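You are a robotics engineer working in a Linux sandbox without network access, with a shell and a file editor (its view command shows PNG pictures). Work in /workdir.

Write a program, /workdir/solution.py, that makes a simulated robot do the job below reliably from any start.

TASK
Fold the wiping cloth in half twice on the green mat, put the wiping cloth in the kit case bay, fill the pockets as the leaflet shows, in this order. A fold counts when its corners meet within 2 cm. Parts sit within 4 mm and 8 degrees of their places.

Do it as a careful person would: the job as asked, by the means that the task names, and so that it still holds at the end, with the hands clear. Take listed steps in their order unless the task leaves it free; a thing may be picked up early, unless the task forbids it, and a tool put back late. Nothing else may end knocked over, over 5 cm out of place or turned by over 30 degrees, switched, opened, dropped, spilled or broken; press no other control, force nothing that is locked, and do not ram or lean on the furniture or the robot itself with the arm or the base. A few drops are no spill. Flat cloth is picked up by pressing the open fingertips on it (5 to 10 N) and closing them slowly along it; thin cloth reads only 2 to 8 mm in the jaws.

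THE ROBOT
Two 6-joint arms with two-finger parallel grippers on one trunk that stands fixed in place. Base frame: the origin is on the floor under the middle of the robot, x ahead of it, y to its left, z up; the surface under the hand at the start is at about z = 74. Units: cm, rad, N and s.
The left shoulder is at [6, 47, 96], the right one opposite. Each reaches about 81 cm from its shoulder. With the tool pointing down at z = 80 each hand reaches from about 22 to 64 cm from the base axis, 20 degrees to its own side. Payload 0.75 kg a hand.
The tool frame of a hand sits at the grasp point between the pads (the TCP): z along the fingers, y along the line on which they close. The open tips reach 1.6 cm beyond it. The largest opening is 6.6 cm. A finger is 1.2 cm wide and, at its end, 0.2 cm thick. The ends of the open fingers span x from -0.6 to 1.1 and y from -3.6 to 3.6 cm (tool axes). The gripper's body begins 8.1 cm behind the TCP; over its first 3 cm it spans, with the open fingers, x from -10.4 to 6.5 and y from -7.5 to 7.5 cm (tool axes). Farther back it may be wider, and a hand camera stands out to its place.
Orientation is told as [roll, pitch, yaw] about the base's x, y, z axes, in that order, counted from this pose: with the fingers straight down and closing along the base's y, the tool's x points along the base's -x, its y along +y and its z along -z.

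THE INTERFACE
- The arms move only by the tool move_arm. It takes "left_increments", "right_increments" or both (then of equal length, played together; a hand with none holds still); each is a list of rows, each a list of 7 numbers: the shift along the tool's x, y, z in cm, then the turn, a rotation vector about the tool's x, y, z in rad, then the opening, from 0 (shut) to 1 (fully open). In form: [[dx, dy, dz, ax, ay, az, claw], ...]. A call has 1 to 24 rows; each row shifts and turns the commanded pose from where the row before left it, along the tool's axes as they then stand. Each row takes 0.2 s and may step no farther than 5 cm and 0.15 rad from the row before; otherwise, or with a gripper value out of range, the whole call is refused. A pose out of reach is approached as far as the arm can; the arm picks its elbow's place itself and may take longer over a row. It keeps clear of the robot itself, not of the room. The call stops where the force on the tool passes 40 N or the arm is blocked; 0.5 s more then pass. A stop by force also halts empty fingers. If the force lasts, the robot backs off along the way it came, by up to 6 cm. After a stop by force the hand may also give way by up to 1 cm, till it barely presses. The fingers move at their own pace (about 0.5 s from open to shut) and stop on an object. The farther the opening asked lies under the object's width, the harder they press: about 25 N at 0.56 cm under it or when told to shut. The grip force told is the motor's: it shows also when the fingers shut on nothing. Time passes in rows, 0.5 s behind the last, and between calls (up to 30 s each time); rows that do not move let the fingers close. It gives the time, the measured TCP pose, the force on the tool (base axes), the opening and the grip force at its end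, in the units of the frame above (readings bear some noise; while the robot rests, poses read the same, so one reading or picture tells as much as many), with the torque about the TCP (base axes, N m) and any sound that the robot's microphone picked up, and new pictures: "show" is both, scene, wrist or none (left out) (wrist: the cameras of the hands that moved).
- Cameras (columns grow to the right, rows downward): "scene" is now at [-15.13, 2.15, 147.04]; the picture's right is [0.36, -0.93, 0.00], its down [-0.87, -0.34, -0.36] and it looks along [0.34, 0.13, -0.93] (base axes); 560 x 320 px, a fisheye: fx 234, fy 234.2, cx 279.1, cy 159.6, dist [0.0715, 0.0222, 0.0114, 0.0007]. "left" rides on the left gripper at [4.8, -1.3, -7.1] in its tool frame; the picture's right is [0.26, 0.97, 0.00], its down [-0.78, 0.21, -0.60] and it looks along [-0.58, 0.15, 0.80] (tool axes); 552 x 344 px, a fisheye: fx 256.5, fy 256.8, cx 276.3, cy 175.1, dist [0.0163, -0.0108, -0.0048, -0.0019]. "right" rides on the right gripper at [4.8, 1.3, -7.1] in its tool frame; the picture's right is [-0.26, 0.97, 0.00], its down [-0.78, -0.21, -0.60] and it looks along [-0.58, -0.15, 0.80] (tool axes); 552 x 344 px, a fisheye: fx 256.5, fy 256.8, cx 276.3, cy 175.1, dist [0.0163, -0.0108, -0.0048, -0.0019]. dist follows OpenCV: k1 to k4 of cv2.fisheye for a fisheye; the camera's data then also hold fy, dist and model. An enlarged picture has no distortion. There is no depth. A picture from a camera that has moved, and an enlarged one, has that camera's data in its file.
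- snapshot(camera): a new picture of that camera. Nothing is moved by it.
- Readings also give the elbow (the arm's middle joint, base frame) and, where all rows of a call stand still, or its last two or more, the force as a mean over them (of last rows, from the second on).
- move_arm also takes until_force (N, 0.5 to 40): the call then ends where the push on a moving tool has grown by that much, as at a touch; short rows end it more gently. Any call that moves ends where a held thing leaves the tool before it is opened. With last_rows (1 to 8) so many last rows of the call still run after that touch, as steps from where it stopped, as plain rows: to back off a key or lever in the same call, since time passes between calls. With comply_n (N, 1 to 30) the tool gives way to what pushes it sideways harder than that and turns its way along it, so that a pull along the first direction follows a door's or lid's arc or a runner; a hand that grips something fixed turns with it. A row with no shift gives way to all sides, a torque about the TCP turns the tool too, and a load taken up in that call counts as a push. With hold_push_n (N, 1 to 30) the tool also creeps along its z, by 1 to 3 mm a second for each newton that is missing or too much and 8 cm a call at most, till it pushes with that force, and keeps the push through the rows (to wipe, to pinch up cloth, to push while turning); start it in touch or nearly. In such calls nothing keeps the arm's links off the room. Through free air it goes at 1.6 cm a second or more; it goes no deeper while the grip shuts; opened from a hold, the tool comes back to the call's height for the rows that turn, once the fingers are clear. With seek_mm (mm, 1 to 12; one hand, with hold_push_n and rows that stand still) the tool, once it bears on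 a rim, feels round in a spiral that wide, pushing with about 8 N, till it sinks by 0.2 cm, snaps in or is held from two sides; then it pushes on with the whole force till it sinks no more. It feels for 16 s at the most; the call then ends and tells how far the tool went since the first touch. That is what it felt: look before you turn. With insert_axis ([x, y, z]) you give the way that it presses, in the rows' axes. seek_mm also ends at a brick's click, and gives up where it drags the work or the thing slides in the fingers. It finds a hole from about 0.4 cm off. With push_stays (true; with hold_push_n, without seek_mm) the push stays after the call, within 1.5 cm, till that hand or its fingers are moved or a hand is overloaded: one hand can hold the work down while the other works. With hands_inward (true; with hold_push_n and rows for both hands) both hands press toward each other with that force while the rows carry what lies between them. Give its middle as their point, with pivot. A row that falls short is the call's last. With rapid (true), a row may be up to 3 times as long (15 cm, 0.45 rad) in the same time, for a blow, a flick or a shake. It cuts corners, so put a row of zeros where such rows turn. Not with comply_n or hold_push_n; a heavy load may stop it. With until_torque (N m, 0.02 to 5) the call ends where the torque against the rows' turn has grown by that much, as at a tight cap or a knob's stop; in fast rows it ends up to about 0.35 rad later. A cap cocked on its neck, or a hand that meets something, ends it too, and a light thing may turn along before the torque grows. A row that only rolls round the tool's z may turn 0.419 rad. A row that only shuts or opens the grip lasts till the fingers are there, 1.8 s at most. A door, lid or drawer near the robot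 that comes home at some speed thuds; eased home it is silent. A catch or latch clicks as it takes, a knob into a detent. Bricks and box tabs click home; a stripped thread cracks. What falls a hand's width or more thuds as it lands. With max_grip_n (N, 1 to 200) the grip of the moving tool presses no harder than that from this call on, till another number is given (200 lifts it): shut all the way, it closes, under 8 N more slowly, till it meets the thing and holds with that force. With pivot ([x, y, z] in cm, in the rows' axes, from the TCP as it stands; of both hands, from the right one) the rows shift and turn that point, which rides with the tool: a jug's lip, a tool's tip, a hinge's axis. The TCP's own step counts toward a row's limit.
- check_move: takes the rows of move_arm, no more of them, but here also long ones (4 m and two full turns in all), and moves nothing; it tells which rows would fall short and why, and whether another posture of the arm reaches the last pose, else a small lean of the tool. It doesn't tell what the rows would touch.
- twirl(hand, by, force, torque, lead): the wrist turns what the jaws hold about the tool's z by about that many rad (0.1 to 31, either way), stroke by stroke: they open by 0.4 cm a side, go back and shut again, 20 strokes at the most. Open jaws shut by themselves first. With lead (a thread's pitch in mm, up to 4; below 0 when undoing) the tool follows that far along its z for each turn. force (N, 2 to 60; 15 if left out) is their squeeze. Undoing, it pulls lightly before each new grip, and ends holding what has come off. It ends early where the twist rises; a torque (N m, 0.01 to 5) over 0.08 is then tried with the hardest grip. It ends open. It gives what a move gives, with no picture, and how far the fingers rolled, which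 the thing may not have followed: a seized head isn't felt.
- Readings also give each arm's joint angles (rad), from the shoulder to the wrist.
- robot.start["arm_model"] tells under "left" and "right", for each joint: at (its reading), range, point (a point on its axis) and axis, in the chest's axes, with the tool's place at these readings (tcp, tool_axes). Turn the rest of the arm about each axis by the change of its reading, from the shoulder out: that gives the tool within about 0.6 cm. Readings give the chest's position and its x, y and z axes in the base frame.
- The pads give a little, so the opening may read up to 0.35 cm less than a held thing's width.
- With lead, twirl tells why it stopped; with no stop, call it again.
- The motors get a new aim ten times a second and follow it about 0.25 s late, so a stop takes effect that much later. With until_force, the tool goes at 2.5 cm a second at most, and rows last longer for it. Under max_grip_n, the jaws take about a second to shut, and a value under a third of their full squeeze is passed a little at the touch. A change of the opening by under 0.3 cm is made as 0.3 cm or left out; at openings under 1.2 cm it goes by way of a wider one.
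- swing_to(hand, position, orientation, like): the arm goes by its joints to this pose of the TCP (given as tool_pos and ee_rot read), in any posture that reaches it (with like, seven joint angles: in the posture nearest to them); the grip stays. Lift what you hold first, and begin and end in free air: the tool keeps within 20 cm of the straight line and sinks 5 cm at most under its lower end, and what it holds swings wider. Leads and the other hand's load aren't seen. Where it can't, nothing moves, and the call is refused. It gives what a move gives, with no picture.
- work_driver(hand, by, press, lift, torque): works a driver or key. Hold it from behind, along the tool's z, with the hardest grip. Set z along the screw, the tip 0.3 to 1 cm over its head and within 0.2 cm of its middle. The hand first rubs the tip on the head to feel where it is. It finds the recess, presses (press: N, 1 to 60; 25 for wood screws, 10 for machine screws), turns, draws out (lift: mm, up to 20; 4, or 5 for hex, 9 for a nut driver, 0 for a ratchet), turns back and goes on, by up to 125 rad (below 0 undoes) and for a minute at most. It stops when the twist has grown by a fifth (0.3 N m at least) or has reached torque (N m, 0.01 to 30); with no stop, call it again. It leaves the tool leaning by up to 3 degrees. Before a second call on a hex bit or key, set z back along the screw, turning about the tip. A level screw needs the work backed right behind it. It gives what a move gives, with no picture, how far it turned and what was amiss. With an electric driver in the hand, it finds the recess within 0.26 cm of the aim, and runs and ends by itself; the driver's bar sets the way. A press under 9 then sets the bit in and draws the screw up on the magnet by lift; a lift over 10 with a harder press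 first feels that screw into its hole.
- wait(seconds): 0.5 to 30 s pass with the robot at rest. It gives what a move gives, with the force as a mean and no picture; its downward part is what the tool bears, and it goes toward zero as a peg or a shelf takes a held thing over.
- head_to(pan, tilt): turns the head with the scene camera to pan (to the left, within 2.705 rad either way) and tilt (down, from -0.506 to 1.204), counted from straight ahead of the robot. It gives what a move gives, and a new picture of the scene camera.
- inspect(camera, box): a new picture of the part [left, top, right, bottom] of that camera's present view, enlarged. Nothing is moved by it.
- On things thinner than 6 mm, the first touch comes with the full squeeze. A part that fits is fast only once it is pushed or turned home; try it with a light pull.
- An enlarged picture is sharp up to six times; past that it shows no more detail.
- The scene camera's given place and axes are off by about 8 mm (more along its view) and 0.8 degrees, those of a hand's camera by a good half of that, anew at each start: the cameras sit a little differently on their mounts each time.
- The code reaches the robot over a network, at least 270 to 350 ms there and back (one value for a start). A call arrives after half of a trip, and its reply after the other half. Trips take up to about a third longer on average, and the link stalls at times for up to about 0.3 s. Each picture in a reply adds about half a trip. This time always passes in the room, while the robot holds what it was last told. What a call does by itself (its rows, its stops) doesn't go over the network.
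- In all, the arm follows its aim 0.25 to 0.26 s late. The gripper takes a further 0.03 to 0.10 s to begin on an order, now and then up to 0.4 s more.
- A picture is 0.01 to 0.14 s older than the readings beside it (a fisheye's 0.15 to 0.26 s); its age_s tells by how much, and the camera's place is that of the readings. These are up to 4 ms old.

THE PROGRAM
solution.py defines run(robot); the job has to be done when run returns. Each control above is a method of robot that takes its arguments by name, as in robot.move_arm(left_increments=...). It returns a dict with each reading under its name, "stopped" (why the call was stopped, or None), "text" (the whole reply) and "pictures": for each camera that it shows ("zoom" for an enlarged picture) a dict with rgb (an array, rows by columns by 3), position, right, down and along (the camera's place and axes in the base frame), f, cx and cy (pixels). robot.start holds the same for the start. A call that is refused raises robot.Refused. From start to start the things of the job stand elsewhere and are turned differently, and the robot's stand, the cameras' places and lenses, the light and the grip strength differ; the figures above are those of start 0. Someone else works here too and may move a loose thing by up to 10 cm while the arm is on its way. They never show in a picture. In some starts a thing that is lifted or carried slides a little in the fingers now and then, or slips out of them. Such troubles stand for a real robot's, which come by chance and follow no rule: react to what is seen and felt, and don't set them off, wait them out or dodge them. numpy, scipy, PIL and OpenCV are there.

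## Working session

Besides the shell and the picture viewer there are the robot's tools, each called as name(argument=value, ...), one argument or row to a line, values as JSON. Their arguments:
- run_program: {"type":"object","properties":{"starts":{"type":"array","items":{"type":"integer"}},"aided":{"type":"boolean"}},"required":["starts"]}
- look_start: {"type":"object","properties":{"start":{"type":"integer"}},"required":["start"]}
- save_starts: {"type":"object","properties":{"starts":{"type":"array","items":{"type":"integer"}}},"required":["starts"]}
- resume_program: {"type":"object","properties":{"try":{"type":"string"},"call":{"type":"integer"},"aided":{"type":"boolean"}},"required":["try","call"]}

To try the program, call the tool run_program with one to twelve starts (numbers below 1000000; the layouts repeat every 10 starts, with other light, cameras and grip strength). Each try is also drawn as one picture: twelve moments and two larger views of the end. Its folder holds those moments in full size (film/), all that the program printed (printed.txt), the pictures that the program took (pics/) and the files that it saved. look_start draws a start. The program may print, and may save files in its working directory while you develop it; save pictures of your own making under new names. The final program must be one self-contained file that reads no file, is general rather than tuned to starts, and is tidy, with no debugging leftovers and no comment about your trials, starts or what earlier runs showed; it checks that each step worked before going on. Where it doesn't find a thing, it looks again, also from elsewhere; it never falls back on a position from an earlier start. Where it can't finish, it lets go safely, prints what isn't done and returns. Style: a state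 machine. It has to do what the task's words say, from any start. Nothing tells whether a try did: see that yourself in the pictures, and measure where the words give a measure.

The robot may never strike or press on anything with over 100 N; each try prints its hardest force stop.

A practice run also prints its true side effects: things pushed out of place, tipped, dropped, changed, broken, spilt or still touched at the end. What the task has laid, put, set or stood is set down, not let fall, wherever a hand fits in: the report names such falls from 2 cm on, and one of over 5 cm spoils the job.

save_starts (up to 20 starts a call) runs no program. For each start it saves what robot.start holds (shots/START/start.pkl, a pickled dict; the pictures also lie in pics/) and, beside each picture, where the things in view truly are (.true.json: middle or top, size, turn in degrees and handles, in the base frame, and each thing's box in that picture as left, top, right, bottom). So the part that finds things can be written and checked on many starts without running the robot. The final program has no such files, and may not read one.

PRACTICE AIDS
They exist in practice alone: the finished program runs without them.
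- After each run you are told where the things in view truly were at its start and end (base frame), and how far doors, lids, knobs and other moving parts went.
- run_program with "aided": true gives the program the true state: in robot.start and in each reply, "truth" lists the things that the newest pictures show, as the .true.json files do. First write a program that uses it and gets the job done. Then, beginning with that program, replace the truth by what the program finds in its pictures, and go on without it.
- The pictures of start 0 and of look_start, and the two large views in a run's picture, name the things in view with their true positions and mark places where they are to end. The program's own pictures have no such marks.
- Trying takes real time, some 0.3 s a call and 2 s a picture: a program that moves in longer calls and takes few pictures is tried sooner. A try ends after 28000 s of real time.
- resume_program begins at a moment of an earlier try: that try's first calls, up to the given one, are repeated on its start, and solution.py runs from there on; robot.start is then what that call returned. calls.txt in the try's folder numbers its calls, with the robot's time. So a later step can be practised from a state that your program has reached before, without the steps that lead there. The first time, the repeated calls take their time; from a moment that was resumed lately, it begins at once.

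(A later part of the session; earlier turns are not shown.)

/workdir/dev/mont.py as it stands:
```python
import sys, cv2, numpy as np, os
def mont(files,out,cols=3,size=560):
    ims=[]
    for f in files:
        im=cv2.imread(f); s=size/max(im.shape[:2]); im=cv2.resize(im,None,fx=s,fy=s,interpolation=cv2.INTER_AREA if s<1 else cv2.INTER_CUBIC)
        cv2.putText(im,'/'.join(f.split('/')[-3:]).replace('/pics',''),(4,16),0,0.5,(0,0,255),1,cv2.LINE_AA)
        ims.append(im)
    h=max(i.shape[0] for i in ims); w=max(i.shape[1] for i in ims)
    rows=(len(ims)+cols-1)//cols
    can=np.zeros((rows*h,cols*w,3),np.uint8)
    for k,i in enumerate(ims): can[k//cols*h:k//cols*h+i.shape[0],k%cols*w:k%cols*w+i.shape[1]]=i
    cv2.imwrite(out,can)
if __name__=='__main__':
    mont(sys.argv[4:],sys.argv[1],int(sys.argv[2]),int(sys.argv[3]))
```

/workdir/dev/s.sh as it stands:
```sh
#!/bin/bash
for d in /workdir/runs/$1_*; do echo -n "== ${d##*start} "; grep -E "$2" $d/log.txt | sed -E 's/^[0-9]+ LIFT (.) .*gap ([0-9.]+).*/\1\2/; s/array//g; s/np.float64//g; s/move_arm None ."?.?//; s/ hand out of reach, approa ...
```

run_program(
  starts=[301,312,323,334,347,358,309,310,325,336,341,352],
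  aided=true,
)

```text
start 301: the program ran to its end; ended at 130 s after 68 calls; force stops 1, the hardest at 40 N; side effects: none; picture: runs/023_start301/film.png
truly, at the start (base frame, cm): wiping cloth middle [48.6, -0.1, 74.1], its own corners [[30.6, 15.4, 74.1], [33.3, -16.9, 74.1], [65.5, -14.9, 74.1], [62.9, 17.3, 74.1]], 100% lying open; green mat top [48.5, 0.0, 74.0], turned -90.0 degrees; kit case bay top [41.4, -34.6, 74.4], turned -110.0 degrees; kit case middle [46.9, -36.6, 76.0], turned -110.0 degrees; air duster can middle [58.2, 45.7, 78.8], turned 67.0 degrees; swab tube middle [27.5, 26.1, 78.2], turned 12.0 degrees; solvent bottle middle [38.4, 38.1, 78.2], turned -166.0 degrees; grease stick middle [49.1, 36.4, 77.7], turned -159.0 degrees; wipes box middle [48.0, 29.0, 76.9], turned 17.0 degrees; ferrule cleaner middle [68.4, 27.1, 78.0], turned -70.0 degrees; eye loupe middle [55.3, 38.1, 76.5], turned -148.0 degrees; dust cap pot middle [63.0, 27.2, 76.5], turned -57.0 degrees
truly, at the end (base frame, cm): wiping cloth middle [34.3, -2.5, 74.3], its own corners [[21.1, 9.2, 73.6], [31.8, -19.1, 74.3], [32.4, -19.5, 74.2], [24.9, 9.6, 74.1]], 51% lying open; green mat top [48.5, 0.0, 74.0], turned -90.0 degrees; kit case bay top [41.4, -34.6, 74.4], turned -110.0 degrees; kit case middle [46.9, -36.6, 76.0], turned -110.0 degrees; swab tube middle [27.5, 26.1, 78.2], turned 12.0 degrees; solvent bottle middle [38.4, 38.1, 78.2], turned -166.0 degrees; grease stick middle [49.1, 36.4, 77.7], turned -159.0 degrees; wipes box middle [48.0, 29.0, 76.9], turned 17.0 degrees; ferrule cleaner middle [68.4, 27.1, 78.0], turned -70.0 degrees; eye loupe middle [55.3, 38.1, 76.5], turned -148.0 degrees; dust cap pot middle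 [63.0, 27.2, 76.5], turned -57.0 degrees

start 312: the program ran to its end; ended at 125 s after 68 calls; force stops 0; side effects: none; picture: runs/023_start312/film.png
truly, at the start (base frame, cm): wiping cloth middle [46.5, 2.5, 74.1], its own corners [[28.0, 17.2, 74.1], [31.8, -14.9, 74.1], [63.9, -11.7, 74.1], [60.1, 20.4, 74.1]], 100% lying open; green mat top [48.5, 0.0, 74.0], turned -90.0 degrees; kit case bay top [45.9, -32.8, 74.4], turned -87.0 degrees; kit case middle [51.8, -32.4, 76.0], turned -87.0 degrees; air duster can middle [33.8, 42.9, 78.8], turned 108.0 degrees; swab tube middle [44.9, 26.8, 78.2], turned 20.0 degrees; solvent bottle middle [50.8, 31.5, 78.2], turned 27.0 degrees; grease stick middle [67.7, 42.3, 77.7], turned 81.0 degrees; wipes box middle [47.7, 41.3, 76.9], turned -134.0 degrees; ferrule cleaner middle [68.7, 27.5, 78.0], turned 110.0 degrees; eye loupe middle [54.2, 44.1, 76.5], turned -32.0 degrees; dust cap pot middle [31.2, 31.9, 76.5], turned -146.0 degrees
truly, at the end (base frame, cm): wiping cloth middle [40.1, 3.3, 74.2], its own corners [[29.1, 18.2, 74.3], [35.5, -13.6, 74.2], [36.0, -13.8, 74.1], [29.9, 17.9, 74.1]], 53% lying open; green mat top [48.5, 0.0, 74.0], turned -90.0 degrees; kit case bay top [45.9, -32.8, 74.4], turned -87.0 degrees; kit case middle [51.8, -32.4, 76.0], turned -87.0 degrees; air duster can middle [33.8, 42.9, 78.8], turned 108.0 degrees; swab tube middle [44.9, 26.8, 78.2], turned 20.0 degrees; solvent bottle middle [50.8, 31.5, 78.2], turned 27.0 degrees; wipes box middle [47.7, 41.3, 76.9], turned -134.0 degrees; ferrule cleaner middle [68.7, 27.5, 78.0], turned 110.0 degrees; eye loupe middle [54.2, 44.1, 76.5], turned -32.0 degrees; dust cap pot middle [31.2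, 31.9, 76.5], turned -146.0 degrees

start 323: the program ran to its end; ended at 197 s after 91 calls; force stops 0; side effects: none; picture: runs/023_start323/film.png
truly, at the start (base frame, cm): wiping cloth middle [39.8, 6.1, 74.1], its own corners [[24.3, 23.9, 74.1], [22.4, -8.4, 74.1], [54.5, -10.9, 74.1], [56.5, 21.3, 74.1]], 100% lying open; green mat top [43.5, 5.0, 74.0], turned -90.0 degrees; kit case bay top [40.2, -36.2, 74.4], turned -89.0 degrees; kit case middle [46.1, -36.2, 76.0], turned -89.0 degrees; air duster can middle [51.9, 37.9, 78.8], turned -20.0 degrees; swab tube middle [30.0, 34.2, 78.2], turned 108.0 degrees; solvent bottle middle [65.4, 30.3, 78.2], turned 106.0 degrees; grease stick middle [59.5, 32.1, 77.7], turned -95.0 degrees; wipes box middle [35.9, 50.6, 76.9], turned -119.0 degrees; ferrule cleaner middle [23.8, 36.1, 78.0], turned 35.0 degrees; eye loupe middle [42.4, 40.3, 76.5], turned 45.0 degrees; dust cap pot middle [68.0, 43.3, 76.5], turned 7.0 degrees
truly, at the end (base frame, cm): wiping cloth middle [41.5, -38.2, 74.9], its own corners [[47.7, -47.1, 74.5], [46.8, -46.8, 75.3], [48.2, -46.0, 75.9], [50.1, -42.1, 75.1]], 27% lying open; green mat top [43.5, 5.0, 74.0], turned -90.0 degrees; kit case bay top [40.2, -36.5, 74.4], turned -89.0 degrees; kit case middle [46.1, -36.4, 76.0], turned -89.0 degrees; air duster can middle [51.9, 37.9, 78.8], turned -20.0 degrees; swab tube middle [30.0, 34.2, 78.2], turned 108.0 degrees; solvent bottle middle [65.4, 30.3, 78.2], turned 106.0 degrees; grease stick middle [59.5, 32.1, 77.7], turned -95.0 degrees; wipes box middle [35.9, 50.6, 76.9], turned -119.0 degrees; ferrule cleaner middle [23.8, 36.1, 78.0], turned 35.0 degrees; eye loupe middle [42.4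, 40.3, 76.5], turned 45.0 degrees; dust cap pot middle [68.0, 43.3, 76.5], turned 7.0 degrees; black coax jumper middle [29.1, -54.0, 74.3]; black coax plug middle [37.7, -56.4, 74.7], turned 85.0 degrees; black coax plug middle [37.7, -51.6, 74.7], turned 86.0 degrees; yellow coax plug middle [45.3, -56.4, 74.7], turned -91.0 degrees

start 334: the program ran to its end; ended at 210 s after 99 calls; force stops 0; side effects: none; picture: runs/023_start334/film.png
truly, at the start (base frame, cm): wiping cloth middle [47.5, 5.6, 74.1], its own corners [[28.6, 19.7, 74.1], [33.4, -12.2, 74.1], [65.4, -8.0, 74.4], [60.6, 23.9, 74.1]], 100% lying open; green mat top [43.5, 5.0, 74.0], turned -90.0 degrees; kit case bay top [45.4, -33.8, 74.4], turned 98.0 degrees; kit case middle [39.5, -34.6, 76.0], turned 98.0 degrees; air duster can middle [30.9, 41.7, 78.8], turned 116.0 degrees; swab tube middle [68.8, 23.4, 78.2], turned -51.0 degrees; solvent bottle middle [59.4, 37.6, 78.2], turned 132.0 degrees; grease stick middle [23.5, 36.2, 77.7], turned 58.0 degrees; wipes box middle [29.0, 33.7, 76.9], turned -107.0 degrees; ferrule cleaner middle [35.6, 28.7, 78.0], turned -95.0 degrees; eye loupe middle [44.8, 30.7, 76.5], turned 34.0 degrees; dust cap pot middle [52.9, 41.4, 76.5], turned 78.0 degrees
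truly, at the end (base frame, cm): wiping cloth middle [44.9, -29.8, 75.9], its own corners [[54.2, -41.6, 74.5], [56.2, -40.5, 74.5], [45.6, -14.0, 74.1], [41.8, -21.4, 74.1]], 39% lying open; green mat top [43.5, 5.0, 74.0], turned -90.0 degrees; kit case bay top [45.5, -34.1, 74.4], turned 97.0 degrees; kit case middle [39.6, -34.9, 76.0], turned 97.0 degrees; air duster can middle [30.9, 41.7, 78.8], turned 116.0 degrees; swab tube middle [68.8, 23.4, 78.2], turned -51.0 degrees; solvent bottle middle [59.4, 37.6, 78.2], turned 132.0 degrees; grease stick middle [23.5, 36.2, 77.7], turned 58.0 degrees; wipes box middle [29.0, 33.7, 76.9], turned -107.0 degrees; ferrule cleaner middle [35.6, 28.7, 78.0], turned -95.0 degrees; eye loupe middle [44.8, 30.7, 76.5], turned 34.0 degrees; dust cap pot middle [52.9, 41.4, 76.5], turned 78.0 degrees; black coax jumper middle [29.1, -54.0, 74.3]; black coax plug middle [37.7, -56.4, 74.7], turned 85.0 degrees; black coax plug middle [37.7, -51.6, 74.7], turned 86.0 degrees; yellow coax plug middle [45.3, -56.4, 74.7], turned -91.0 degrees

start 347: the program ran to its end; ended at 119 s after 60 calls; force stops 1, the hardest at 40 N; side effects: none; picture: runs/023_start347/film.png
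truly, at the start (base frame, cm): wiping cloth middle [43.6, 4.9, 74.1], its own corners [[25.6, 20.3, 74.1], [28.3, -11.9, 74.1], [60.5, -9.9, 74.1], [57.9, 22.3, 74.1]], 100% lying open; green mat top [43.5, 5.0, 74.0], turned -90.0 degrees; kit case bay top [32.6, -28.9, 74.4], turned -83.0 degrees; kit case middle [38.4, -28.1, 76.0], turned -83.0 degrees; air duster can middle [67.7, 31.7, 78.8], turned 178.0 degrees; swab tube middle [55.0, 39.2, 78.2], turned 94.0 degrees; solvent bottle middle [62.0, 41.6, 78.2], turned -97.0 degrees; grease stick middle [45.6, 43.5, 77.7], turned -135.0 degrees; wipes box middle [23.9, 32.2, 76.9], turned 119.0 degrees; ferrule cleaner middle [22.7, 38.9, 78.0], turned 66.0 degrees; eye loupe middle [36.2, 40.8, 76.5], turned 111.0 degrees; dust cap pot middle [40.4, 29.4, 76.5], turned 153.0 degrees; leaflet middle [71.1, -24.4, 87.3], turned -90.0 degrees
truly, at the end (base frame, cm): wiping cloth middle [37.0, 3.8, 74.3], its own corners [[25.3, 17.9, 74.1], [33.2, -12.9, 74.3], [33.8, -13.7, 74.2], [29.4, 17.7, 74.1]], 52% lying open; green mat top [43.5, 5.0, 74.0], turned -90.0 degrees; kit case bay top [32.6, -28.9, 74.4], turned -83.0 degrees; kit case middle [38.4, -28.1, 76.0], turned -83.0 degrees; air duster can middle [67.7, 31.7, 78.8], turned 178.0 degrees; swab tube middle [55.0, 39.2, 78.2], turned 94.0 degrees; solvent bottle middle [62.0, 41.6, 78.2], turned -97.0 degrees; grease stick middle [45.6, 43.5, 77.7], turned -135.0 degrees; wipes box middle [23.9, 32.2, 76.9], turned 119.0 degrees; ferrule cleaner middle [22.7, 38.9, 78.0], turned 66.0 degrees; eye loupe middle [36.2, 40.8, 76.5], turned 111.0 degrees; dust cap pot middle [40.4, 29.4, 76.5], turned 153.0 degrees; leaflet middle [71.1, -24.4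, 87.3], turned -90.0 degrees

start 358: the program ran to its end; ended at 199 s after 99 calls; force stops 0; side effects: none; picture: runs/023_start358/film.png
truly, at the start (base frame, cm): wiping cloth middle [48.6, -0.1, 74.1], its own corners [[30.6, 15.4, 74.1], [33.3, -16.9, 74.1], [65.5, -14.9, 74.1], [62.9, 17.3, 74.1]], 100% lying open; green mat top [48.5, 0.0, 74.0], turned -90.0 degrees; kit case bay top [41.8, -32.9, 74.4], turned -96.0 degrees; kit case middle [47.6, -33.5, 76.0], turned -96.0 degrees; air duster can middle [44.8, 29.6, 78.8], turned 157.0 degrees; swab tube middle [57.2, 37.9, 78.2], turned 38.0 degrees; solvent bottle middle [71.9, 23.9, 78.2], turned -29.0 degrees; grease stick middle [65.0, 27.1, 77.7], turned -102.0 degrees; wipes box middle [45.1, 46.9, 76.9], turned 16.0 degrees; ferrule cleaner middle [29.2, 33.0, 78.0], turned -178.0 degrees; eye loupe middle [36.5, 38.9, 76.5], turned -155.0 degrees; dust cap pot middle [29.9, 27.2, 76.5], turned 41.0 degrees
truly, at the end (base frame, cm): wiping cloth middle [41.6, -35.7, 74.9], its own corners [[44.4, -45.4, 74.5], [49.1, -43.9, 74.5], [50.5, -42.6, 75.5], [47.0, -44.3, 74.5]], 30% lying open; green mat top [48.5, 0.0, 74.0], turned -90.0 degrees; kit case bay top [41.6, -33.1, 74.4], turned -96.0 degrees; kit case middle [47.5, -33.7, 76.0], turned -96.0 degrees; air duster can middle [44.8, 29.6, 78.8], turned 157.0 degrees; swab tube middle [57.2, 37.9, 78.2], turned 38.0 degrees; solvent bottle middle [71.9, 23.9, 78.2], turned -29.0 degrees; grease stick middle [65.0, 27.1, 77.7], turned -102.0 degrees; wipes box middle [45.1, 46.9, 76.9], turned 16.0 degrees; ferrule cleaner middle [29.2, 33.0, 78.0], turned -178.0 degrees; eye loupe middle [36.5, 38.9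, 76.5], turned -155.0 degrees; dust cap pot middle [29.9, 27.2, 76.5], turned 41.0 degrees; black coax jumper middle [34.1, -59.0, 74.3]; black coax plug middle [42.7, -56.6, 74.7], turned 86.0 degrees; black coax plug middle [42.7, -61.4, 74.7], turned 85.0 degrees; yellow coax plug middle [50.3, -56.6, 74.7], turned -93.0 degrees

start 309: the program ran to its end; ended at 56 s after 32 calls; force stops 0; side effects: kit cloth is still touched; picture: runs/023_start309/film.png
truly, at the start (base frame, cm): wiping cloth middle [44.6, -0.9, 74.1], its own corners [[30.2, 17.8, 74.1], [26.3, -14.3, 74.1], [58.3, -18.8, 74.1], [62.2, 13.3, 74.1]], 100% lying open; green mat top [48.5, 0.0, 74.0], turned -90.0 degrees; kit case bay top [42.7, -38.0, 74.4], turned -76.0 degrees; kit case middle [48.4, -36.5, 76.0], turned -76.0 degrees; air duster can middle [39.9, 27.9, 78.8], turned 179.0 degrees; swab tube middle [34.0, 39.7, 78.2], turned -139.0 degrees; solvent bottle middle [31.2, 33.3, 78.2], turned 16.0 degrees; grease stick middle [50.8, 37.9, 77.7], turned -91.0 degrees; wipes box middle [58.6, 46.1, 76.9], turned -178.0 degrees; ferrule cleaner middle [54.2, 30.2, 78.0], turned -49.0 degrees; eye loupe middle [75.4, 21.2, 76.5], turned -29.0 degrees; dust cap pot middle [40.5, 35.8, 76.5], turned -48.0 degrees
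truly, at the end (base frame, cm): wiping cloth middle [44.1, 0.5, 74.4], its own corners [[33.5, 20.0, 74.1], [26.3, -11.5, 74.1], [56.6, -17.7, 74.1], [59.2, 14.5, 74.1]], 93% lying open; green mat top [48.5, 0.0, 74.0], turned -90.0 degrees; kit case bay top [42.7, -38.0, 74.4], turned -76.0 degrees; kit case middle [48.4, -36.5, 76.0], turned -76.0 degrees; air duster can middle [39.9, 27.9, 78.8], turned 179.0 degrees; swab tube middle [34.0, 39.7, 78.2], turned -139.0 degrees; solvent bottle middle [31.2, 33.3, 78.2], turned 16.0 degrees; grease stick middle [50.8, 37.9, 77.7], turned -91.0 degrees; wipes box middle [58.6, 46.1, 76.9], turned -178.0 degrees; ferrule cleaner middle [54.2, 30.2, 78.0], turned -49.0 degrees; eye loupe middle [75.4, 21.2, 76.5], turned -29.0 degrees; dust cap pot middle [40.5, 35.8, 76.5], turned -48.0 degrees; leaflet middle [80.7, -20.3, 87.3], turned -90.0 degrees; black coax jumper middle [34.1, -59.0, 74.3]

start 310: the program ran to its end; ended at 137 s after 69 calls; force stops 0; side effects: none; picture: runs/023_start310/film.png
truly, at the start (base frame, cm): wiping cloth middle [48.6, 9.9, 74.1], its own corners [[30.6, 25.3, 74.1], [33.3, -6.9, 74.1], [65.5, -4.9, 74.1], [62.9, 27.3, 74.1]], 100% lying open; green mat top [48.5, 10.0, 74.0], turned -90.0 degrees; kit case bay top [52.5, -25.8, 74.4], turned 86.0 degrees; kit case middle [46.6, -25.3, 76.0], turned 86.0 degrees; air duster can middle [72.6, 31.2, 78.8], turned -16.0 degrees; swab tube middle [32.3, 37.9, 78.2], turned -21.0 degrees; solvent bottle middle [58.7, 54.7, 78.2], turned -72.0 degrees; grease stick middle [49.1, 57.6, 77.7], turned 135.0 degrees; wipes box middle [37.7, 56.0, 76.9], turned -66.0 degrees; ferrule cleaner middle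 [59.5, 42.1, 78.0], turned 2.0 degrees; eye loupe middle [31.7, 58.3, 76.5], turned 137.0 degrees; dust cap pot middle [51.2, 33.6, 76.5], turned 147.0 degrees
truly, at the end (base frame, cm): wiping cloth middle [37.7, 7.0, 74.3], its own corners [[29.2, 23.2, 74.1], [30.2, -8.7, 74.2], [30.5, -9.1, 74.2], [32.9, 22.5, 74.1]], 52% lying open; green mat top [48.5, 10.0, 74.0], turned -90.0 degrees; kit case bay top [52.5, -25.8, 74.4], turned 86.0 degrees; kit case middle [46.6, -25.3, 76.0], turned 86.0 degrees; air duster can middle [72.6, 31.2, 78.8], turned -16.0 degrees; swab tube middle [32.3, 37.9, 78.2], turned -21.0 degrees; wipes box middle [37.7, 56.0, 76.9], turned -66.0 degrees; ferrule cleaner middle [59.5, 42.1, 78.0], turned 2.0 degrees; eye loupe middle [31.7, 58.3, 76.5], turned 137.0 degrees; dust cap pot middle [51.2, 33.6, 76.5], turned 147.0 degrees; leaflet middle [77.6, -9.1, 87.3], turned -85.0 degrees

start 325: the program ran to its end; ended at 208 s after 99 calls; force stops 0; side effects: none; picture: runs/023_start325/film.png
truly, at the start (base frame, cm): wiping cloth middle [51.0, 3.8, 74.1], its own corners [[34.1, 20.3, 74.1], [34.7, -12.0, 74.1], [67.0, -12.1, 74.1], [66.5, 20.2, 74.1]], 100% lying open; green mat top [48.5, 0.0, 74.0], turned -90.0 degrees; kit case bay top [45.5, -30.7, 74.4], turned -175.0 degrees; kit case middle [46.0, -36.6, 76.0], turned -175.0 degrees; air duster can middle [63.5, 35.5, 78.8], turned 47.0 degrees; swab tube middle [46.2, 27.2, 78.2], turned -122.0 degrees; solvent bottle middle [68.9, 28.1, 78.2], turned 156.0 degrees; grease stick middle [70.5, 36.6, 77.7], turned -84.0 degrees; wipes box middle [50.7, 36.4, 76.9], turned 174.0 degrees; ferrule cleaner middle [32.8, 40.3,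 78.0], turned -67.0 degrees; eye loupe middle [73.7, 21.3, 76.5], turned -116.0 degrees; dust cap pot middle [35.2, 29.7, 76.5], turned 148.0 degrees
truly, at the end (base frame, cm): wiping cloth middle [46.7, -30.4, 75.0], its own corners [[53.1, -38.0, 74.5], [54.1, -39.8, 74.5], [57.7, -29.9, 74.5], [53.3, -30.6, 74.5]], 31% lying open; green mat top [48.5, 0.0, 74.0], turned -90.0 degrees; kit case bay top [45.5, -30.7, 74.4], turned -175.0 degrees; kit case middle [46.0, -36.6, 76.0], turned -175.0 degrees; air duster can middle [63.5, 35.5, 78.8], turned 47.0 degrees; swab tube middle [46.2, 27.2, 78.2], turned -122.0 degrees; solvent bottle middle [68.9, 28.1, 78.2], turned 156.0 degrees; grease stick middle [70.5, 36.6, 77.7], turned -84.0 degrees; wipes box middle [50.7, 36.4, 76.9], turned 174.0 degrees; ferrule cleaner middle [32.8, 40.3, 78.0], turned -67.0 degrees; eye loupe middle [73.7, 21.3, 76.5], turned -116.0 degrees; dust cap pot middle [35.2, 29.7, 76.5], turned 148.0 degrees; black coax jumper middle [34.1, -59.0, 74.3]; black coax plug middle [42.7, -56.6, 74.7], turned 86.0 degrees; black coax plug middle [42.7, -61.4, 74.7], turned 85.0 degrees; yellow coax plug middle [50.3, -56.6, 74.7], turned -93.0 degrees

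start 336: the program ran to its end; ended at 116 s after 60 calls; force stops 1, the hardest at 40 N; side effects: none; picture: runs/023_start336/film.png
truly, at the start (base frame, cm): wiping cloth middle [43.2, 8.7, 74.1], its own corners [[24.7, 23.4, 74.1], [28.5, -8.7, 74.1], [60.6, -5.5, 74.1], [56.8, 26.6, 74.1]], 100% lying open; green mat top [43.5, 5.0, 74.0], turned -90.0 degrees; kit case bay top [38.0, -32.7, 74.4], turned -91.0 degrees; kit case middle [43.9, -32.9, 76.0], turned -91.0 degrees; air duster can middle [29.5, 54.3, 78.8], turned -9.0 degrees; swab tube middle [46.2, 38.1, 78.2], turned -157.0 degrees; solvent bottle middle [63.3, 42.7, 78.2], turned -18.0 degrees; grease stick middle [50.5, 29.3, 77.7], turned -138.0 degrees; wipes box middle [54.2, 36.0, 76.9], turned -44.0 degrees; ferrule cleaner middle [27.6, 42.9, 78.0], turned -79.0 degrees; eye loupe middle [36.3, 33.0, 76.5], turned 168.0 degrees; dust cap pot middle [27.9, 32.9, 76.5], turned 120.0 degrees; leaflet middle [72.6, -17.7, 87.3], turned -90.0 degrees
truly, at the end (base frame, cm): wiping cloth middle [36.9, 2.1, 74.3], its own corners [[25.7, 16.4, 74.1], [32.5, -14.6, 74.3], [33.1, -15.3, 74.2], [29.4, 16.1, 74.1]], 53% lying open; green mat top [43.5, 5.0, 74.0], turned -90.0 degrees; kit case bay top [38.0, -32.7, 74.4], turned -91.0 degrees; kit case middle [43.9, -32.9, 76.0], turned -91.0 degrees; air duster can middle [29.5, 54.3, 78.8], turned -9.0 degrees; swab tube middle [46.2, 38.1, 78.2], turned -157.0 degrees; grease stick middle [50.5, 29.3, 77.7], turned -138.0 degrees; wipes box middle [54.2, 36.0, 76.9], turned -44.0 degrees; ferrule cleaner middle [27.6, 42.9, 78.0], turned -79.0 degrees; eye loupe middle [36.3, 33.0, 76.5], turned 168.0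 degrees; dust cap pot middle [27.9, 32.9, 76.5], turned 120.0 degrees; leaflet middle [72.6, -17.7, 87.3], turned -90.0 degrees

start 341: the program ran to its end; ended at 209 s after 100 calls; force stops 0; side effects: none; picture: runs/023_start341/film.png
truly, at the start (base frame, cm): wiping cloth middle [48.6, -0.1, 74.1], its own corners [[30.6, 15.3, 74.1], [33.2, -16.9, 74.1], [65.5, -14.9, 74.1], [62.9, 17.3, 74.1]], 100% lying open; green mat top [48.5, 0.0, 74.0], turned -90.0 degrees; kit case bay top [41.4, -34.6, 74.4], turned -110.0 degrees; kit case middle [46.9, -36.6, 76.0], turned -110.0 degrees; air duster can middle [58.2, 45.7, 78.8], turned 67.0 degrees; swab tube middle [27.6, 26.1, 78.2], turned 11.0 degrees; solvent bottle middle [38.5, 38.1, 78.2], turned -166.0 degrees; grease stick middle [49.1, 36.4, 77.7], turned -159.0 degrees; wipes box middle [48.0, 29.0, 76.9], turned 17.0 degrees; ferrule cleaner middle [68.4, 27.1, 78.0], turned -70.0 degrees; eye loupe middle [55.3, 38.1, 76.5], turned -148.0 degrees; dust cap pot middle [63.0, 27.1, 76.5], turned -57.0 degrees
truly, at the end (base frame, cm): wiping cloth middle [41.2, -35.2, 75.3], its own corners [[36.2, -20.4, 74.5], [44.1, -47.5, 74.7], [46.2, -47.6, 74.6], [46.6, -45.4, 74.5]], 36% lying open; green mat top [48.5, 0.0, 74.0], turned -90.0 degrees; kit case bay top [41.4, -34.6, 74.4], turned -110.0 degrees; kit case middle [46.9, -36.6, 76.0], turned -110.0 degrees; swab tube middle [27.6, 26.1, 78.2], turned 11.0 degrees; solvent bottle middle [38.5, 38.1, 78.2], turned -166.0 degrees; grease stick middle [49.1, 36.4, 77.7], turned -159.0 degrees; wipes box middle [48.0, 29.0, 76.9], turned 17.0 degrees; ferrule cleaner middle [68.4, 27.1, 78.0], turned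 -70.0 degrees; eye loupe middle [55.3, 38.1, 76.5], turned -148.0 degrees; dust cap pot middle [63.0, 27.1, 76.5], turned -57.0 degrees; black coax jumper middle [34.1, -59.0, 74.3]; black coax plug middle [42.7, -56.6, 74.7], turned 86.0 degrees; black coax plug middle [42.7, -61.4, 74.7], turned 85.0 degrees; yellow coax plug middle [50.3, -56.6, 74.7], turned -93.0 degrees; yellow coax plug middle [50.3, -61.4, 74.7], turned -91.0 degrees

start 352: the program ran to its end; ended at 209 s after 100 calls; force stops 0; side effects: none; picture: runs/023_start352/film.png
truly, at the start (base frame, cm): wiping cloth middle [46.5, 2.5, 74.1], its own corners [[28.0, 17.2, 74.1], [31.8, -14.9, 74.1], [63.9, -11.6, 74.1], [60.1, 20.4, 74.1]], 100% lying open; green mat top [48.5, 0.0, 74.0], turned -90.0 degrees; kit case bay top [45.9, -32.7, 74.4], turned -87.0 degrees; kit case middle [51.8, -32.4, 76.0], turned -87.0 degrees; air duster can middle [33.8, 42.9, 78.8], turned 108.0 degrees; swab tube middle [44.9, 26.8, 78.2], turned 20.0 degrees; solvent bottle middle [50.8, 31.5, 78.2], turned 27.0 degrees; grease stick middle [67.6, 42.3, 77.7], turned 81.0 degrees; wipes box middle [47.7, 41.4, 76.9], turned -134.0 degrees; ferrule cleaner middle [68.7, 27.5, 78.0], turned 110.0 degrees; eye loupe middle [54.2, 44.1, 76.5], turned -32.0 degrees; dust cap pot middle [31.1, 31.9, 76.5], turned -146.0 degrees
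truly, at the end (base frame, cm): wiping cloth middle [46.5, -34.6, 75.1], its own corners [[52.7, -31.9, 74.5], [54.4, -42.8, 74.6], [55.8, -40.8, 74.6], [52.4, -42.7, 74.5]], 27% lying open; green mat top [48.5, 0.0, 74.0], turned -90.0 degrees; kit case bay top [45.9, -32.7, 74.4], turned -87.0 degrees; kit case middle [51.8, -32.4, 76.0], turned -87.0 degrees; air duster can middle [33.8, 42.9, 78.8], turned 108.0 degrees; swab tube middle [44.9, 26.8, 78.2], turned 20.0 degrees; solvent bottle middle [50.8, 31.5, 78.2], turned 27.0 degrees; grease stick middle [67.6, 42.3, 77.7], turned 81.0 degrees; wipes box middle [47.7, 41.4, 76.9], turned -134.0 degrees; ferrule cleaner middle [68.7, 27.5, 78.0], turned 110.0 degrees; dust cap pot middle [31.1, 31.9, 76.5], turned -146.0 degrees; black coax jumper middle [34.1, -59.0, 74.3]; black coax plug middle [42.7, -56.6, 74.7], turned 86.0 degrees; black coax plug middle [42.7, -61.4, 74.7], turned 85.0 degrees; yellow coax plug middle [50.3, -56.6, 74.7], turned -93.0 degrees; yellow coax plug middle [50.3, -61.4, 74.7], turned -91.0 degrees
```

```bash
cd /workdir; dev/s.sh 023 'VAR|MISS|LIFT|HANG2|!!' 130; sed -n '/fold1/,/turned/p' runs/023_start336/log.txt | cut -c1-200;  sed -n '/fold1/,/turned/p' runs/023_start312/log.txt | cut -c1-200; sed -n '/start/,$p' runs/023_start309/log.txt | cut -c1-200; python3 dev/mont.py view/m.png 6 330 $(for s in 323 334 358 325 341 352; do ls runs/023_start$s/pics/*zoom.png | tail -8 | head -1; done) $(for s in 323 334 358 325 341 352; do ls runs/023_start$s/pics/*zoom.png | tail -7 | head -1; done) $(for s in 323 334 358 325 341 352; do ls runs/023_start$s/pics/*zoom.png | tail -6 | head -1; done) $(for s in 323 334 358 325 341 352; do ls runs/023_start$s/pics/*zoom.png | tail -1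; done)
```

```text
== 301 VAR 1.5 4.6|l0.3|r0.22|MISS1 [ 3.7 -1.1] [ 0.4 -0.6]| !! 55 move_arm stopped in row 14 (right hand): the force on the tool passed its limit at 40 N (the readings are from after the st|MISS1 [3.8 0.4] [ 0.6 -0.4]| !! 60 left (row 19: the arm is stretched; short by 0.4 cm and 0.017 rad)']| !! 61 left (row 1: the arm is stretched; short by 1.0 cm and 0.017 rad)']| !! 62 left (row 1: the arm is stretched; short by 1.7 cm and 0.035 rad)', 'right hand out of reach, approached as far as the arm | !! 63 right (row 2: joint 6 at its end (1 is at the shoulder); short by 0.5 cm and 0.035 rad)']| !! 64 left (row 1: the arm is stretched; short by 0.5 cm and 0.017 rad)']| !! 65 right (row 9: joint 6 at its end (1 is at the shoulder); short by 0.0 cm and 0.0 rad)']| !! 67 right (row 1: joint 6 at its end (1 is at the shoulder); short by 1.1 cm and 0.122 rad)']|r0.0|l0.0|
== 309 VAR 1.5 4.6| !! 31 move_arm stopped in row 5 (right hand): the held thing left the tool; the commanded pose is now the measured one []|l0.29|r0.0|
== 310 VAR 2.5 4.6|l0.26|r0.26|MISS1 [ 3.7 -0.8] [ 0.4 -0.4]| !! 53 left (row 4: the arm would meet the other arm; short by 0.4 cm and 0.017 rad)']| !! 55 move_arm stopped in row 4 (left hand): the arm was blocked (hand on the other arm); the commanded pose is now the measured |MISS1 [ 3.7 -0.7] [ 0.3 -0.4]| !! 61 right (row 4: joint 2 at its end (1 is at the shoulder); short by 1.0 cm and 0.087 rad)']| !! 62 right (row 1: joint 2 at its end (1 is at the shoulder); short by 1.7 cm and 0.035 rad)']| !! 63 right (row 1: joint 2 at its end (1 is at the shoulder); short by 3.5 cm and 0.052 rad)']| !! 64 right (row 2: joint 2 at its end (1 is at the shoulder); short by 0.5 cm and 0.0 rad)']| !! 65 right (row 2: joint 2 at its end (1 is at the shoulder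); short by 0.4 cm and 0.0 rad)']| !! 68 left (row 7: the arm would meet the other arm; short by 1.0 cm and 0.0 rad)']|r0.0|l0.0|
== 312 VAR 2.5 4.6|l0.23|r0.23|MISS1 [ 0.7 -0.4] [ 0.5 -0.3]| !! 55 move_arm stopped in row 8 (left hand): the arm was blocked (hand on the other arm); the commanded pose is now the measured |MISS1 [ 0.8 -0.3] [ 0.5 -0.2]| !! 60 left (row 19: the arm is stretched; short by 1.0 cm and 0.035 rad)']| !! 61 left (row 1: the arm is stretched; short by 1.5 cm and 0.035 rad)']| !! 62 left (row 1: the arm is stretched; short by 1.8 cm and 0.035 rad)', 'right hand out of reach, approached as far as the arm | !! 63 left (row 3: the arm is stretched; short by 0.6 cm and 0.017 rad)']| !! 64 right (row 1: joint 6 at its end (1 is at the shoulder); short by 0.5 cm and 0.035 rad)']| !! 67 right (row 1: joint 6 at its end (1 is at the shoulder); short by 1.2 cm and 0.122 rad)']|r0.0|l0.0|
== 323 VAR 3.3 4.6|l0.24|r0.24|MISS1 [ 3.8 -1. ] [ 0.3 -0.7]|MISS1 [2.4 3.8] [0.8 0. ]|r0.22|l0.44|HANG2 pairs [7.4 2.1 5.1 3.6] diag [6.1 4.9]|MISS2 [[-0.0, -2.8], [-1.3, -1.1], [-0.0, -0.2], [1.4, 4.1]] pairs [7. 1.7 2.4 4.8] diag [3.1 5.9]|r0.33|MISS3 [[-0.5, -1.6], [-1.4, -1.3], [0.0, -0.5], [1.9, 3.4]] pairs [5.6 1.7 1.2 4.4] diag [1.8 5.7] 0.27 77.3|
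== 325 VAR 3.3 4.6|l0.27|r0.24|MISS1 [ 0.8 -0.7] [ 0.3 -0.4]|MISS1 [0.6 0.9] [0.3 0.2]|r0.27|l0.37|HANG2 pairs [8.3 7.4 2.8 7.4] diag [ 6.1 11.1]|MISS2 [[-0.4, -3.8], [0.2, -4.4], [4.2, 5.8], [-3.9, 2.4]] pairs [ 7.2 10.9 0.8 8.7] diag [10.6 7.9]|r0.34|MISS3 [[-1.7, -3.3], [-0.9, -5.2], [3.5, 4.4], [-0.9, 4.1]] pairs [ 7.4 10.5 2.1 4.5] diag [9.3 9.2] 0.31 77.4|
== 334 VAR 1.5 6|l0.27|r0.22|MISS1 [0.8 0.4] [-2.4 0.4]|MISS1 [-0.8 1.9] [-1.1 -4.1]|r0.81|l0.19|HANG2 pairs [16.8 13.4 1.8 7.9] diag [13.4 17.6]|MISS2 [[0.4, -7.9], [3.1, -6.6], [2.2, 7.2], [-5.6, 7.2]] pairs [16.2 13.8 3. 7.9] diag [15.2 16.3]|r0.24|MISS3 [[3.1, -12.8], [5.2, -11.9], [-1.7, 15.8], [-6.5, 8.9]] pairs [23.7 28.5 2.3 8.3] diag [28.9 23.9] 0.39 79.9|
== 336 VAR 1.5 6|l0.29|r0.25|MISS1 [ 3.5 -1.1] [ 0.4 -0.7]| !! 47 move_arm stopped in row 7 (right hand): the force on the tool passed its limit at 40 N (the readings are from after the sto|MISS1 [ 3.7 -0.3] [ 0.6 -0.7]| !! 52 left (row 19: joint 5 at its end (1 is at the shoulder); short by 0.8 cm and 0.017 rad)']| !! 53 left (row 1: joint 5 at its end (1 is at the shoulder); short by 1.3 cm and 0.035 rad)']| !! 54 left (row 1: joint 5 at its end (1 is at the shoulder); short by 1.7 cm and 0.035 rad)', 'right hand out of reach, approach| !! 55 left (row 2: the arm is stretched; short by 0.5 cm and 0.017 rad)', 'right hand out of reach, approached as far as the arm | !! 56 right (row 2: joint 6 at its end (1 is at the shoulder); short by 0.4 cm and 0.035 rad)']| !! 59 right (row 1: joint 6 at its end (1 is at the shoulder); short by 1.2 cm and 0.14 rad)']|r0.0|l0.0|
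== 341 VAR 2.5 6|l0.28|r0.22|MISS1 [ 0.5 -0.8] [ 0.5 -0.6]|MISS1 [0.7 0.7] [0.6 0.4]| !! 66 move_arm stopped in row 9 (right hand): the held thing left the tool; the commanded pose is now the measured one []|r0.4|l0.32|HANG2 pairs [1.4 1.9 1.7 1.8] diag [1.6 2.4]|MISS2 [[-1.7, -0.9], [-0.2, -0.5], [1.3, 0.0], [0.6, 1.4]] pairs [3.3 1.6 1.6 1.6] diag [3.1 2.1]|r0.3|MISS3 [[-13.4, 16.2], [3.3, -6.6], [5.3, -5.9], [4.9, -3.7]] pairs [27.1 2.1 28.2 2.2] diag [29. 3.3] 0.36 78.8|
== 347 VAR 2.5 6|l0.24|r0.24|MISS1 [ 3.8 -1.3] [ 0.3 -0.8]| !! 47 move_arm stopped in row 8 (right hand): the force on the tool passed its limit at 40 N (the readings are from after the sto|MISS1 [ 4.1 -0.2] [ 0.6 -0.8]| !! 52 right (row 21: joint 6 at its end (1 is at the shoulder); short by 1.0 cm and 0.087 rad)']| !! 53 right (row 1: joint 6 at its end (1 is at the shoulder); short by 1.6 cm and 0.105 rad)']| !! 54 right (row 1: joint 6 at its end (1 is at the shoulder); short by 2.1 cm and 0.122 rad)']| !! 55 right (row 2: joint 6 at its end (1 is at the shoulder); short by 0.3 cm and 0.017 rad)']| !! 56 right (row 2: joint 6 at its end (1 is at the shoulder); short by 0.5 cm and 0.035 rad)']| !! 59 right (row 1: joint 6 at its end (1 is at the shoulder); short by 1.0 cm and 0.122 rad)']|r0.0|l0.0|
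== 352 VAR 3.3 6|l0.24|r0.28|MISS1 [ 0.6 -0.6] [ 0.6 -0.6]|MISS1 [0.7 0.4] [0.7 0.4]| !! 66 move_arm stopped in row 10 (left hand): the held thing left the tool; the commanded pose is now the measured one []|r0.38|l0.35|HANG2 pairs [2.4 2.2 4. 3.3] diag [5.5 1.7]|MISS2 [[-2.0, -2.3], [1.1, 0.6], [2.2, 2.3], [-1.2, -0.5]] pairs [2. 2. 4.2 4.4] diag [6.2 2.5]|r0.28|MISS3 [[-0.7, 7.7], [0.4, -3.3], [1.9, -1.3], [-1.6, -3.1]] pairs [10.8 2.4 11. 3.9] diag [9.4 2. ] 0.27 77.3|
== 358 VAR 3.3 6|l0.21|r0.18|MISS1 [ 0.8 -1.2] [ 0.3 -0.8]|MISS1 [1.2 0.7] [0.9 0.6]|r0.36|l0.4|HANG2 pairs [2.9 2.5 3.8 4. ] diag [5.8 2.1]|MISS2 [[-3.2, -2.8], [1.3, 0.9], [2.9, 2.1], [-0.9, -0.1]] pairs [3.5 2. 5.8 4.4] diag [7.8 2.4]|r0.36|MISS3 [[-3.2, -1.7], [1.3, 0.3], [2.6, 1.7], [-0.7, -0.3]] pairs [2.8 2.2 4.9 4. ] diag [6.8 2.1] 0.3 77.7|
## 42 fold1 [[29.9, 19.4, 74.1], [30.0, -12.6, 74.3], [30.4, -13.3, 74.2], [33.4, 18.3, 74.1]] 0.52 75.9 [ 0.8  3.7 31.1 31.7 32.  32.7]
MISS1 [ 3.5 -1.1] [ 0.4 -0.7]
   !! 47 move_arm stopped in row 7 (right hand): the force on the tool passed its limit at 40 N (the readings are from after the stop); the commanded pose is now the measured one []
47 slid l [36.64 13.72 75.94] tilt [ 0.4 -1.1] F [-0.2 -2.6  5.3] Tx 0.03 gap 0.0 23.1
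47 slid r [42.27 -5.49 76.2 ] tilt [5.7 6.4] F [ 2.8  3.1 -0.3] Tx 0.02 gap 0.0 25.7
## 50 turned [[25.7, 16.4, 74.1], [32.5, -14.6, 74.3], [33.1, -15.3, 74.2], [29.4, 16.1, 74.1]] 0.53 76.0 [ 0.9  3.7 30.9 31.6 31.7 32.6]
## 50 fold1 [[30.3, 18.9, 74.3], [30.0, -13.5, 74.2], [30.5, -13.8, 74.1], [31.0, 18.5, 74.1]] 0.52 75.5 [ 0.6  0.8 32.  32.3 32.4 32.7]
MISS1 [ 0.7 -0.4] [ 0.5 -0.3]
   !! 55 move_arm stopped in row 8 (left hand): the arm was blocked (hand on the other arm); the commanded pose is now the measured one []
55 slid l [34.33 10.75 76.81] tilt [ 0.4 -1.3] F [-2.4  1.5  1.7] Tx -0.09 gap 0.0 24.3
55 slid r [44.82 -4.79 76.68] tilt [8.8 9.7] F [-3.6 -3.5  0.9] Tx -0.10 gap 0.0 24.1
## 58 turned [[29.1, 18.2, 74.3], [35.5, -13.6, 74.2], [36.0, -13.8, 74.1], [29.9, 17.9, 74.1]] 0.53 75.4 [ 0.5  0.9 32.  32.3 32.4 32.7]
## 23 start [[30.2, 17.8, 74.1], [26.3, -14.3, 74.1], [58.3, -18.8, 74.1], [62.2, 13.3, 74.1]] 1.0 74.3 [32.3 32.3 32.3 32.3 45.3 46.1]
29 press l [46.13 13.44 76.38] tilt [-0.1 -0.2] F [-4.9  3.7  7.4] Tx -0.05 gap 4.3 0.0
29 press r [ 42.52 -14.43  76.17] tilt [0.4 0.4] F [-0.4 -0.7  8.2] Tx -0.03 gap 4.32 0.2
   off [array([ 0.04, -0.04,  0.63]), array([0.1 , 0.05, 0.42])]
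30 shut l [46.15 13.24 76.4 ] tilt [ 0.2 -0.4] F [-2.2  1.1  8.6] Tx 0.02 gap 0.38 4.3
30 shut r [ 42.52 -14.27  76.18] tilt [0.4 0.6] F [-2.1 -0.2  8.2] Tx -0.01 gap 0.36 3.3
   off [array([ 0.07, -0.24,  0.65]), array([0.1 , 0.21, 0.43])]
   !! 31 move_arm stopped in row 5 (right hand): the held thing left the tool; the commanded pose is now the measured one []
31 LIFT l [45.24 14.24 79.1 ] tilt [-2.3  2.1] F [ 0.  -0.3 -3.5] Tx -0.08 gap 0.29 2.9
31 LIFT r [ 41.54 -15.25  79.58] tilt [-2.1 -2.1] F [ 0.1 -0.4 -2.2] Tx 0.04 gap 0.0 17.1
## 32 lift1 [[33.5, 20.0, 74.1], [26.3, -11.5, 74.1], [56.6, -17.7, 74.1], [59.2, 14.5, 74.1]] 0.93 77.9 [26.3 30.9 32.3 32.3 41.9 44.2]
wall 112.73885321617126
```

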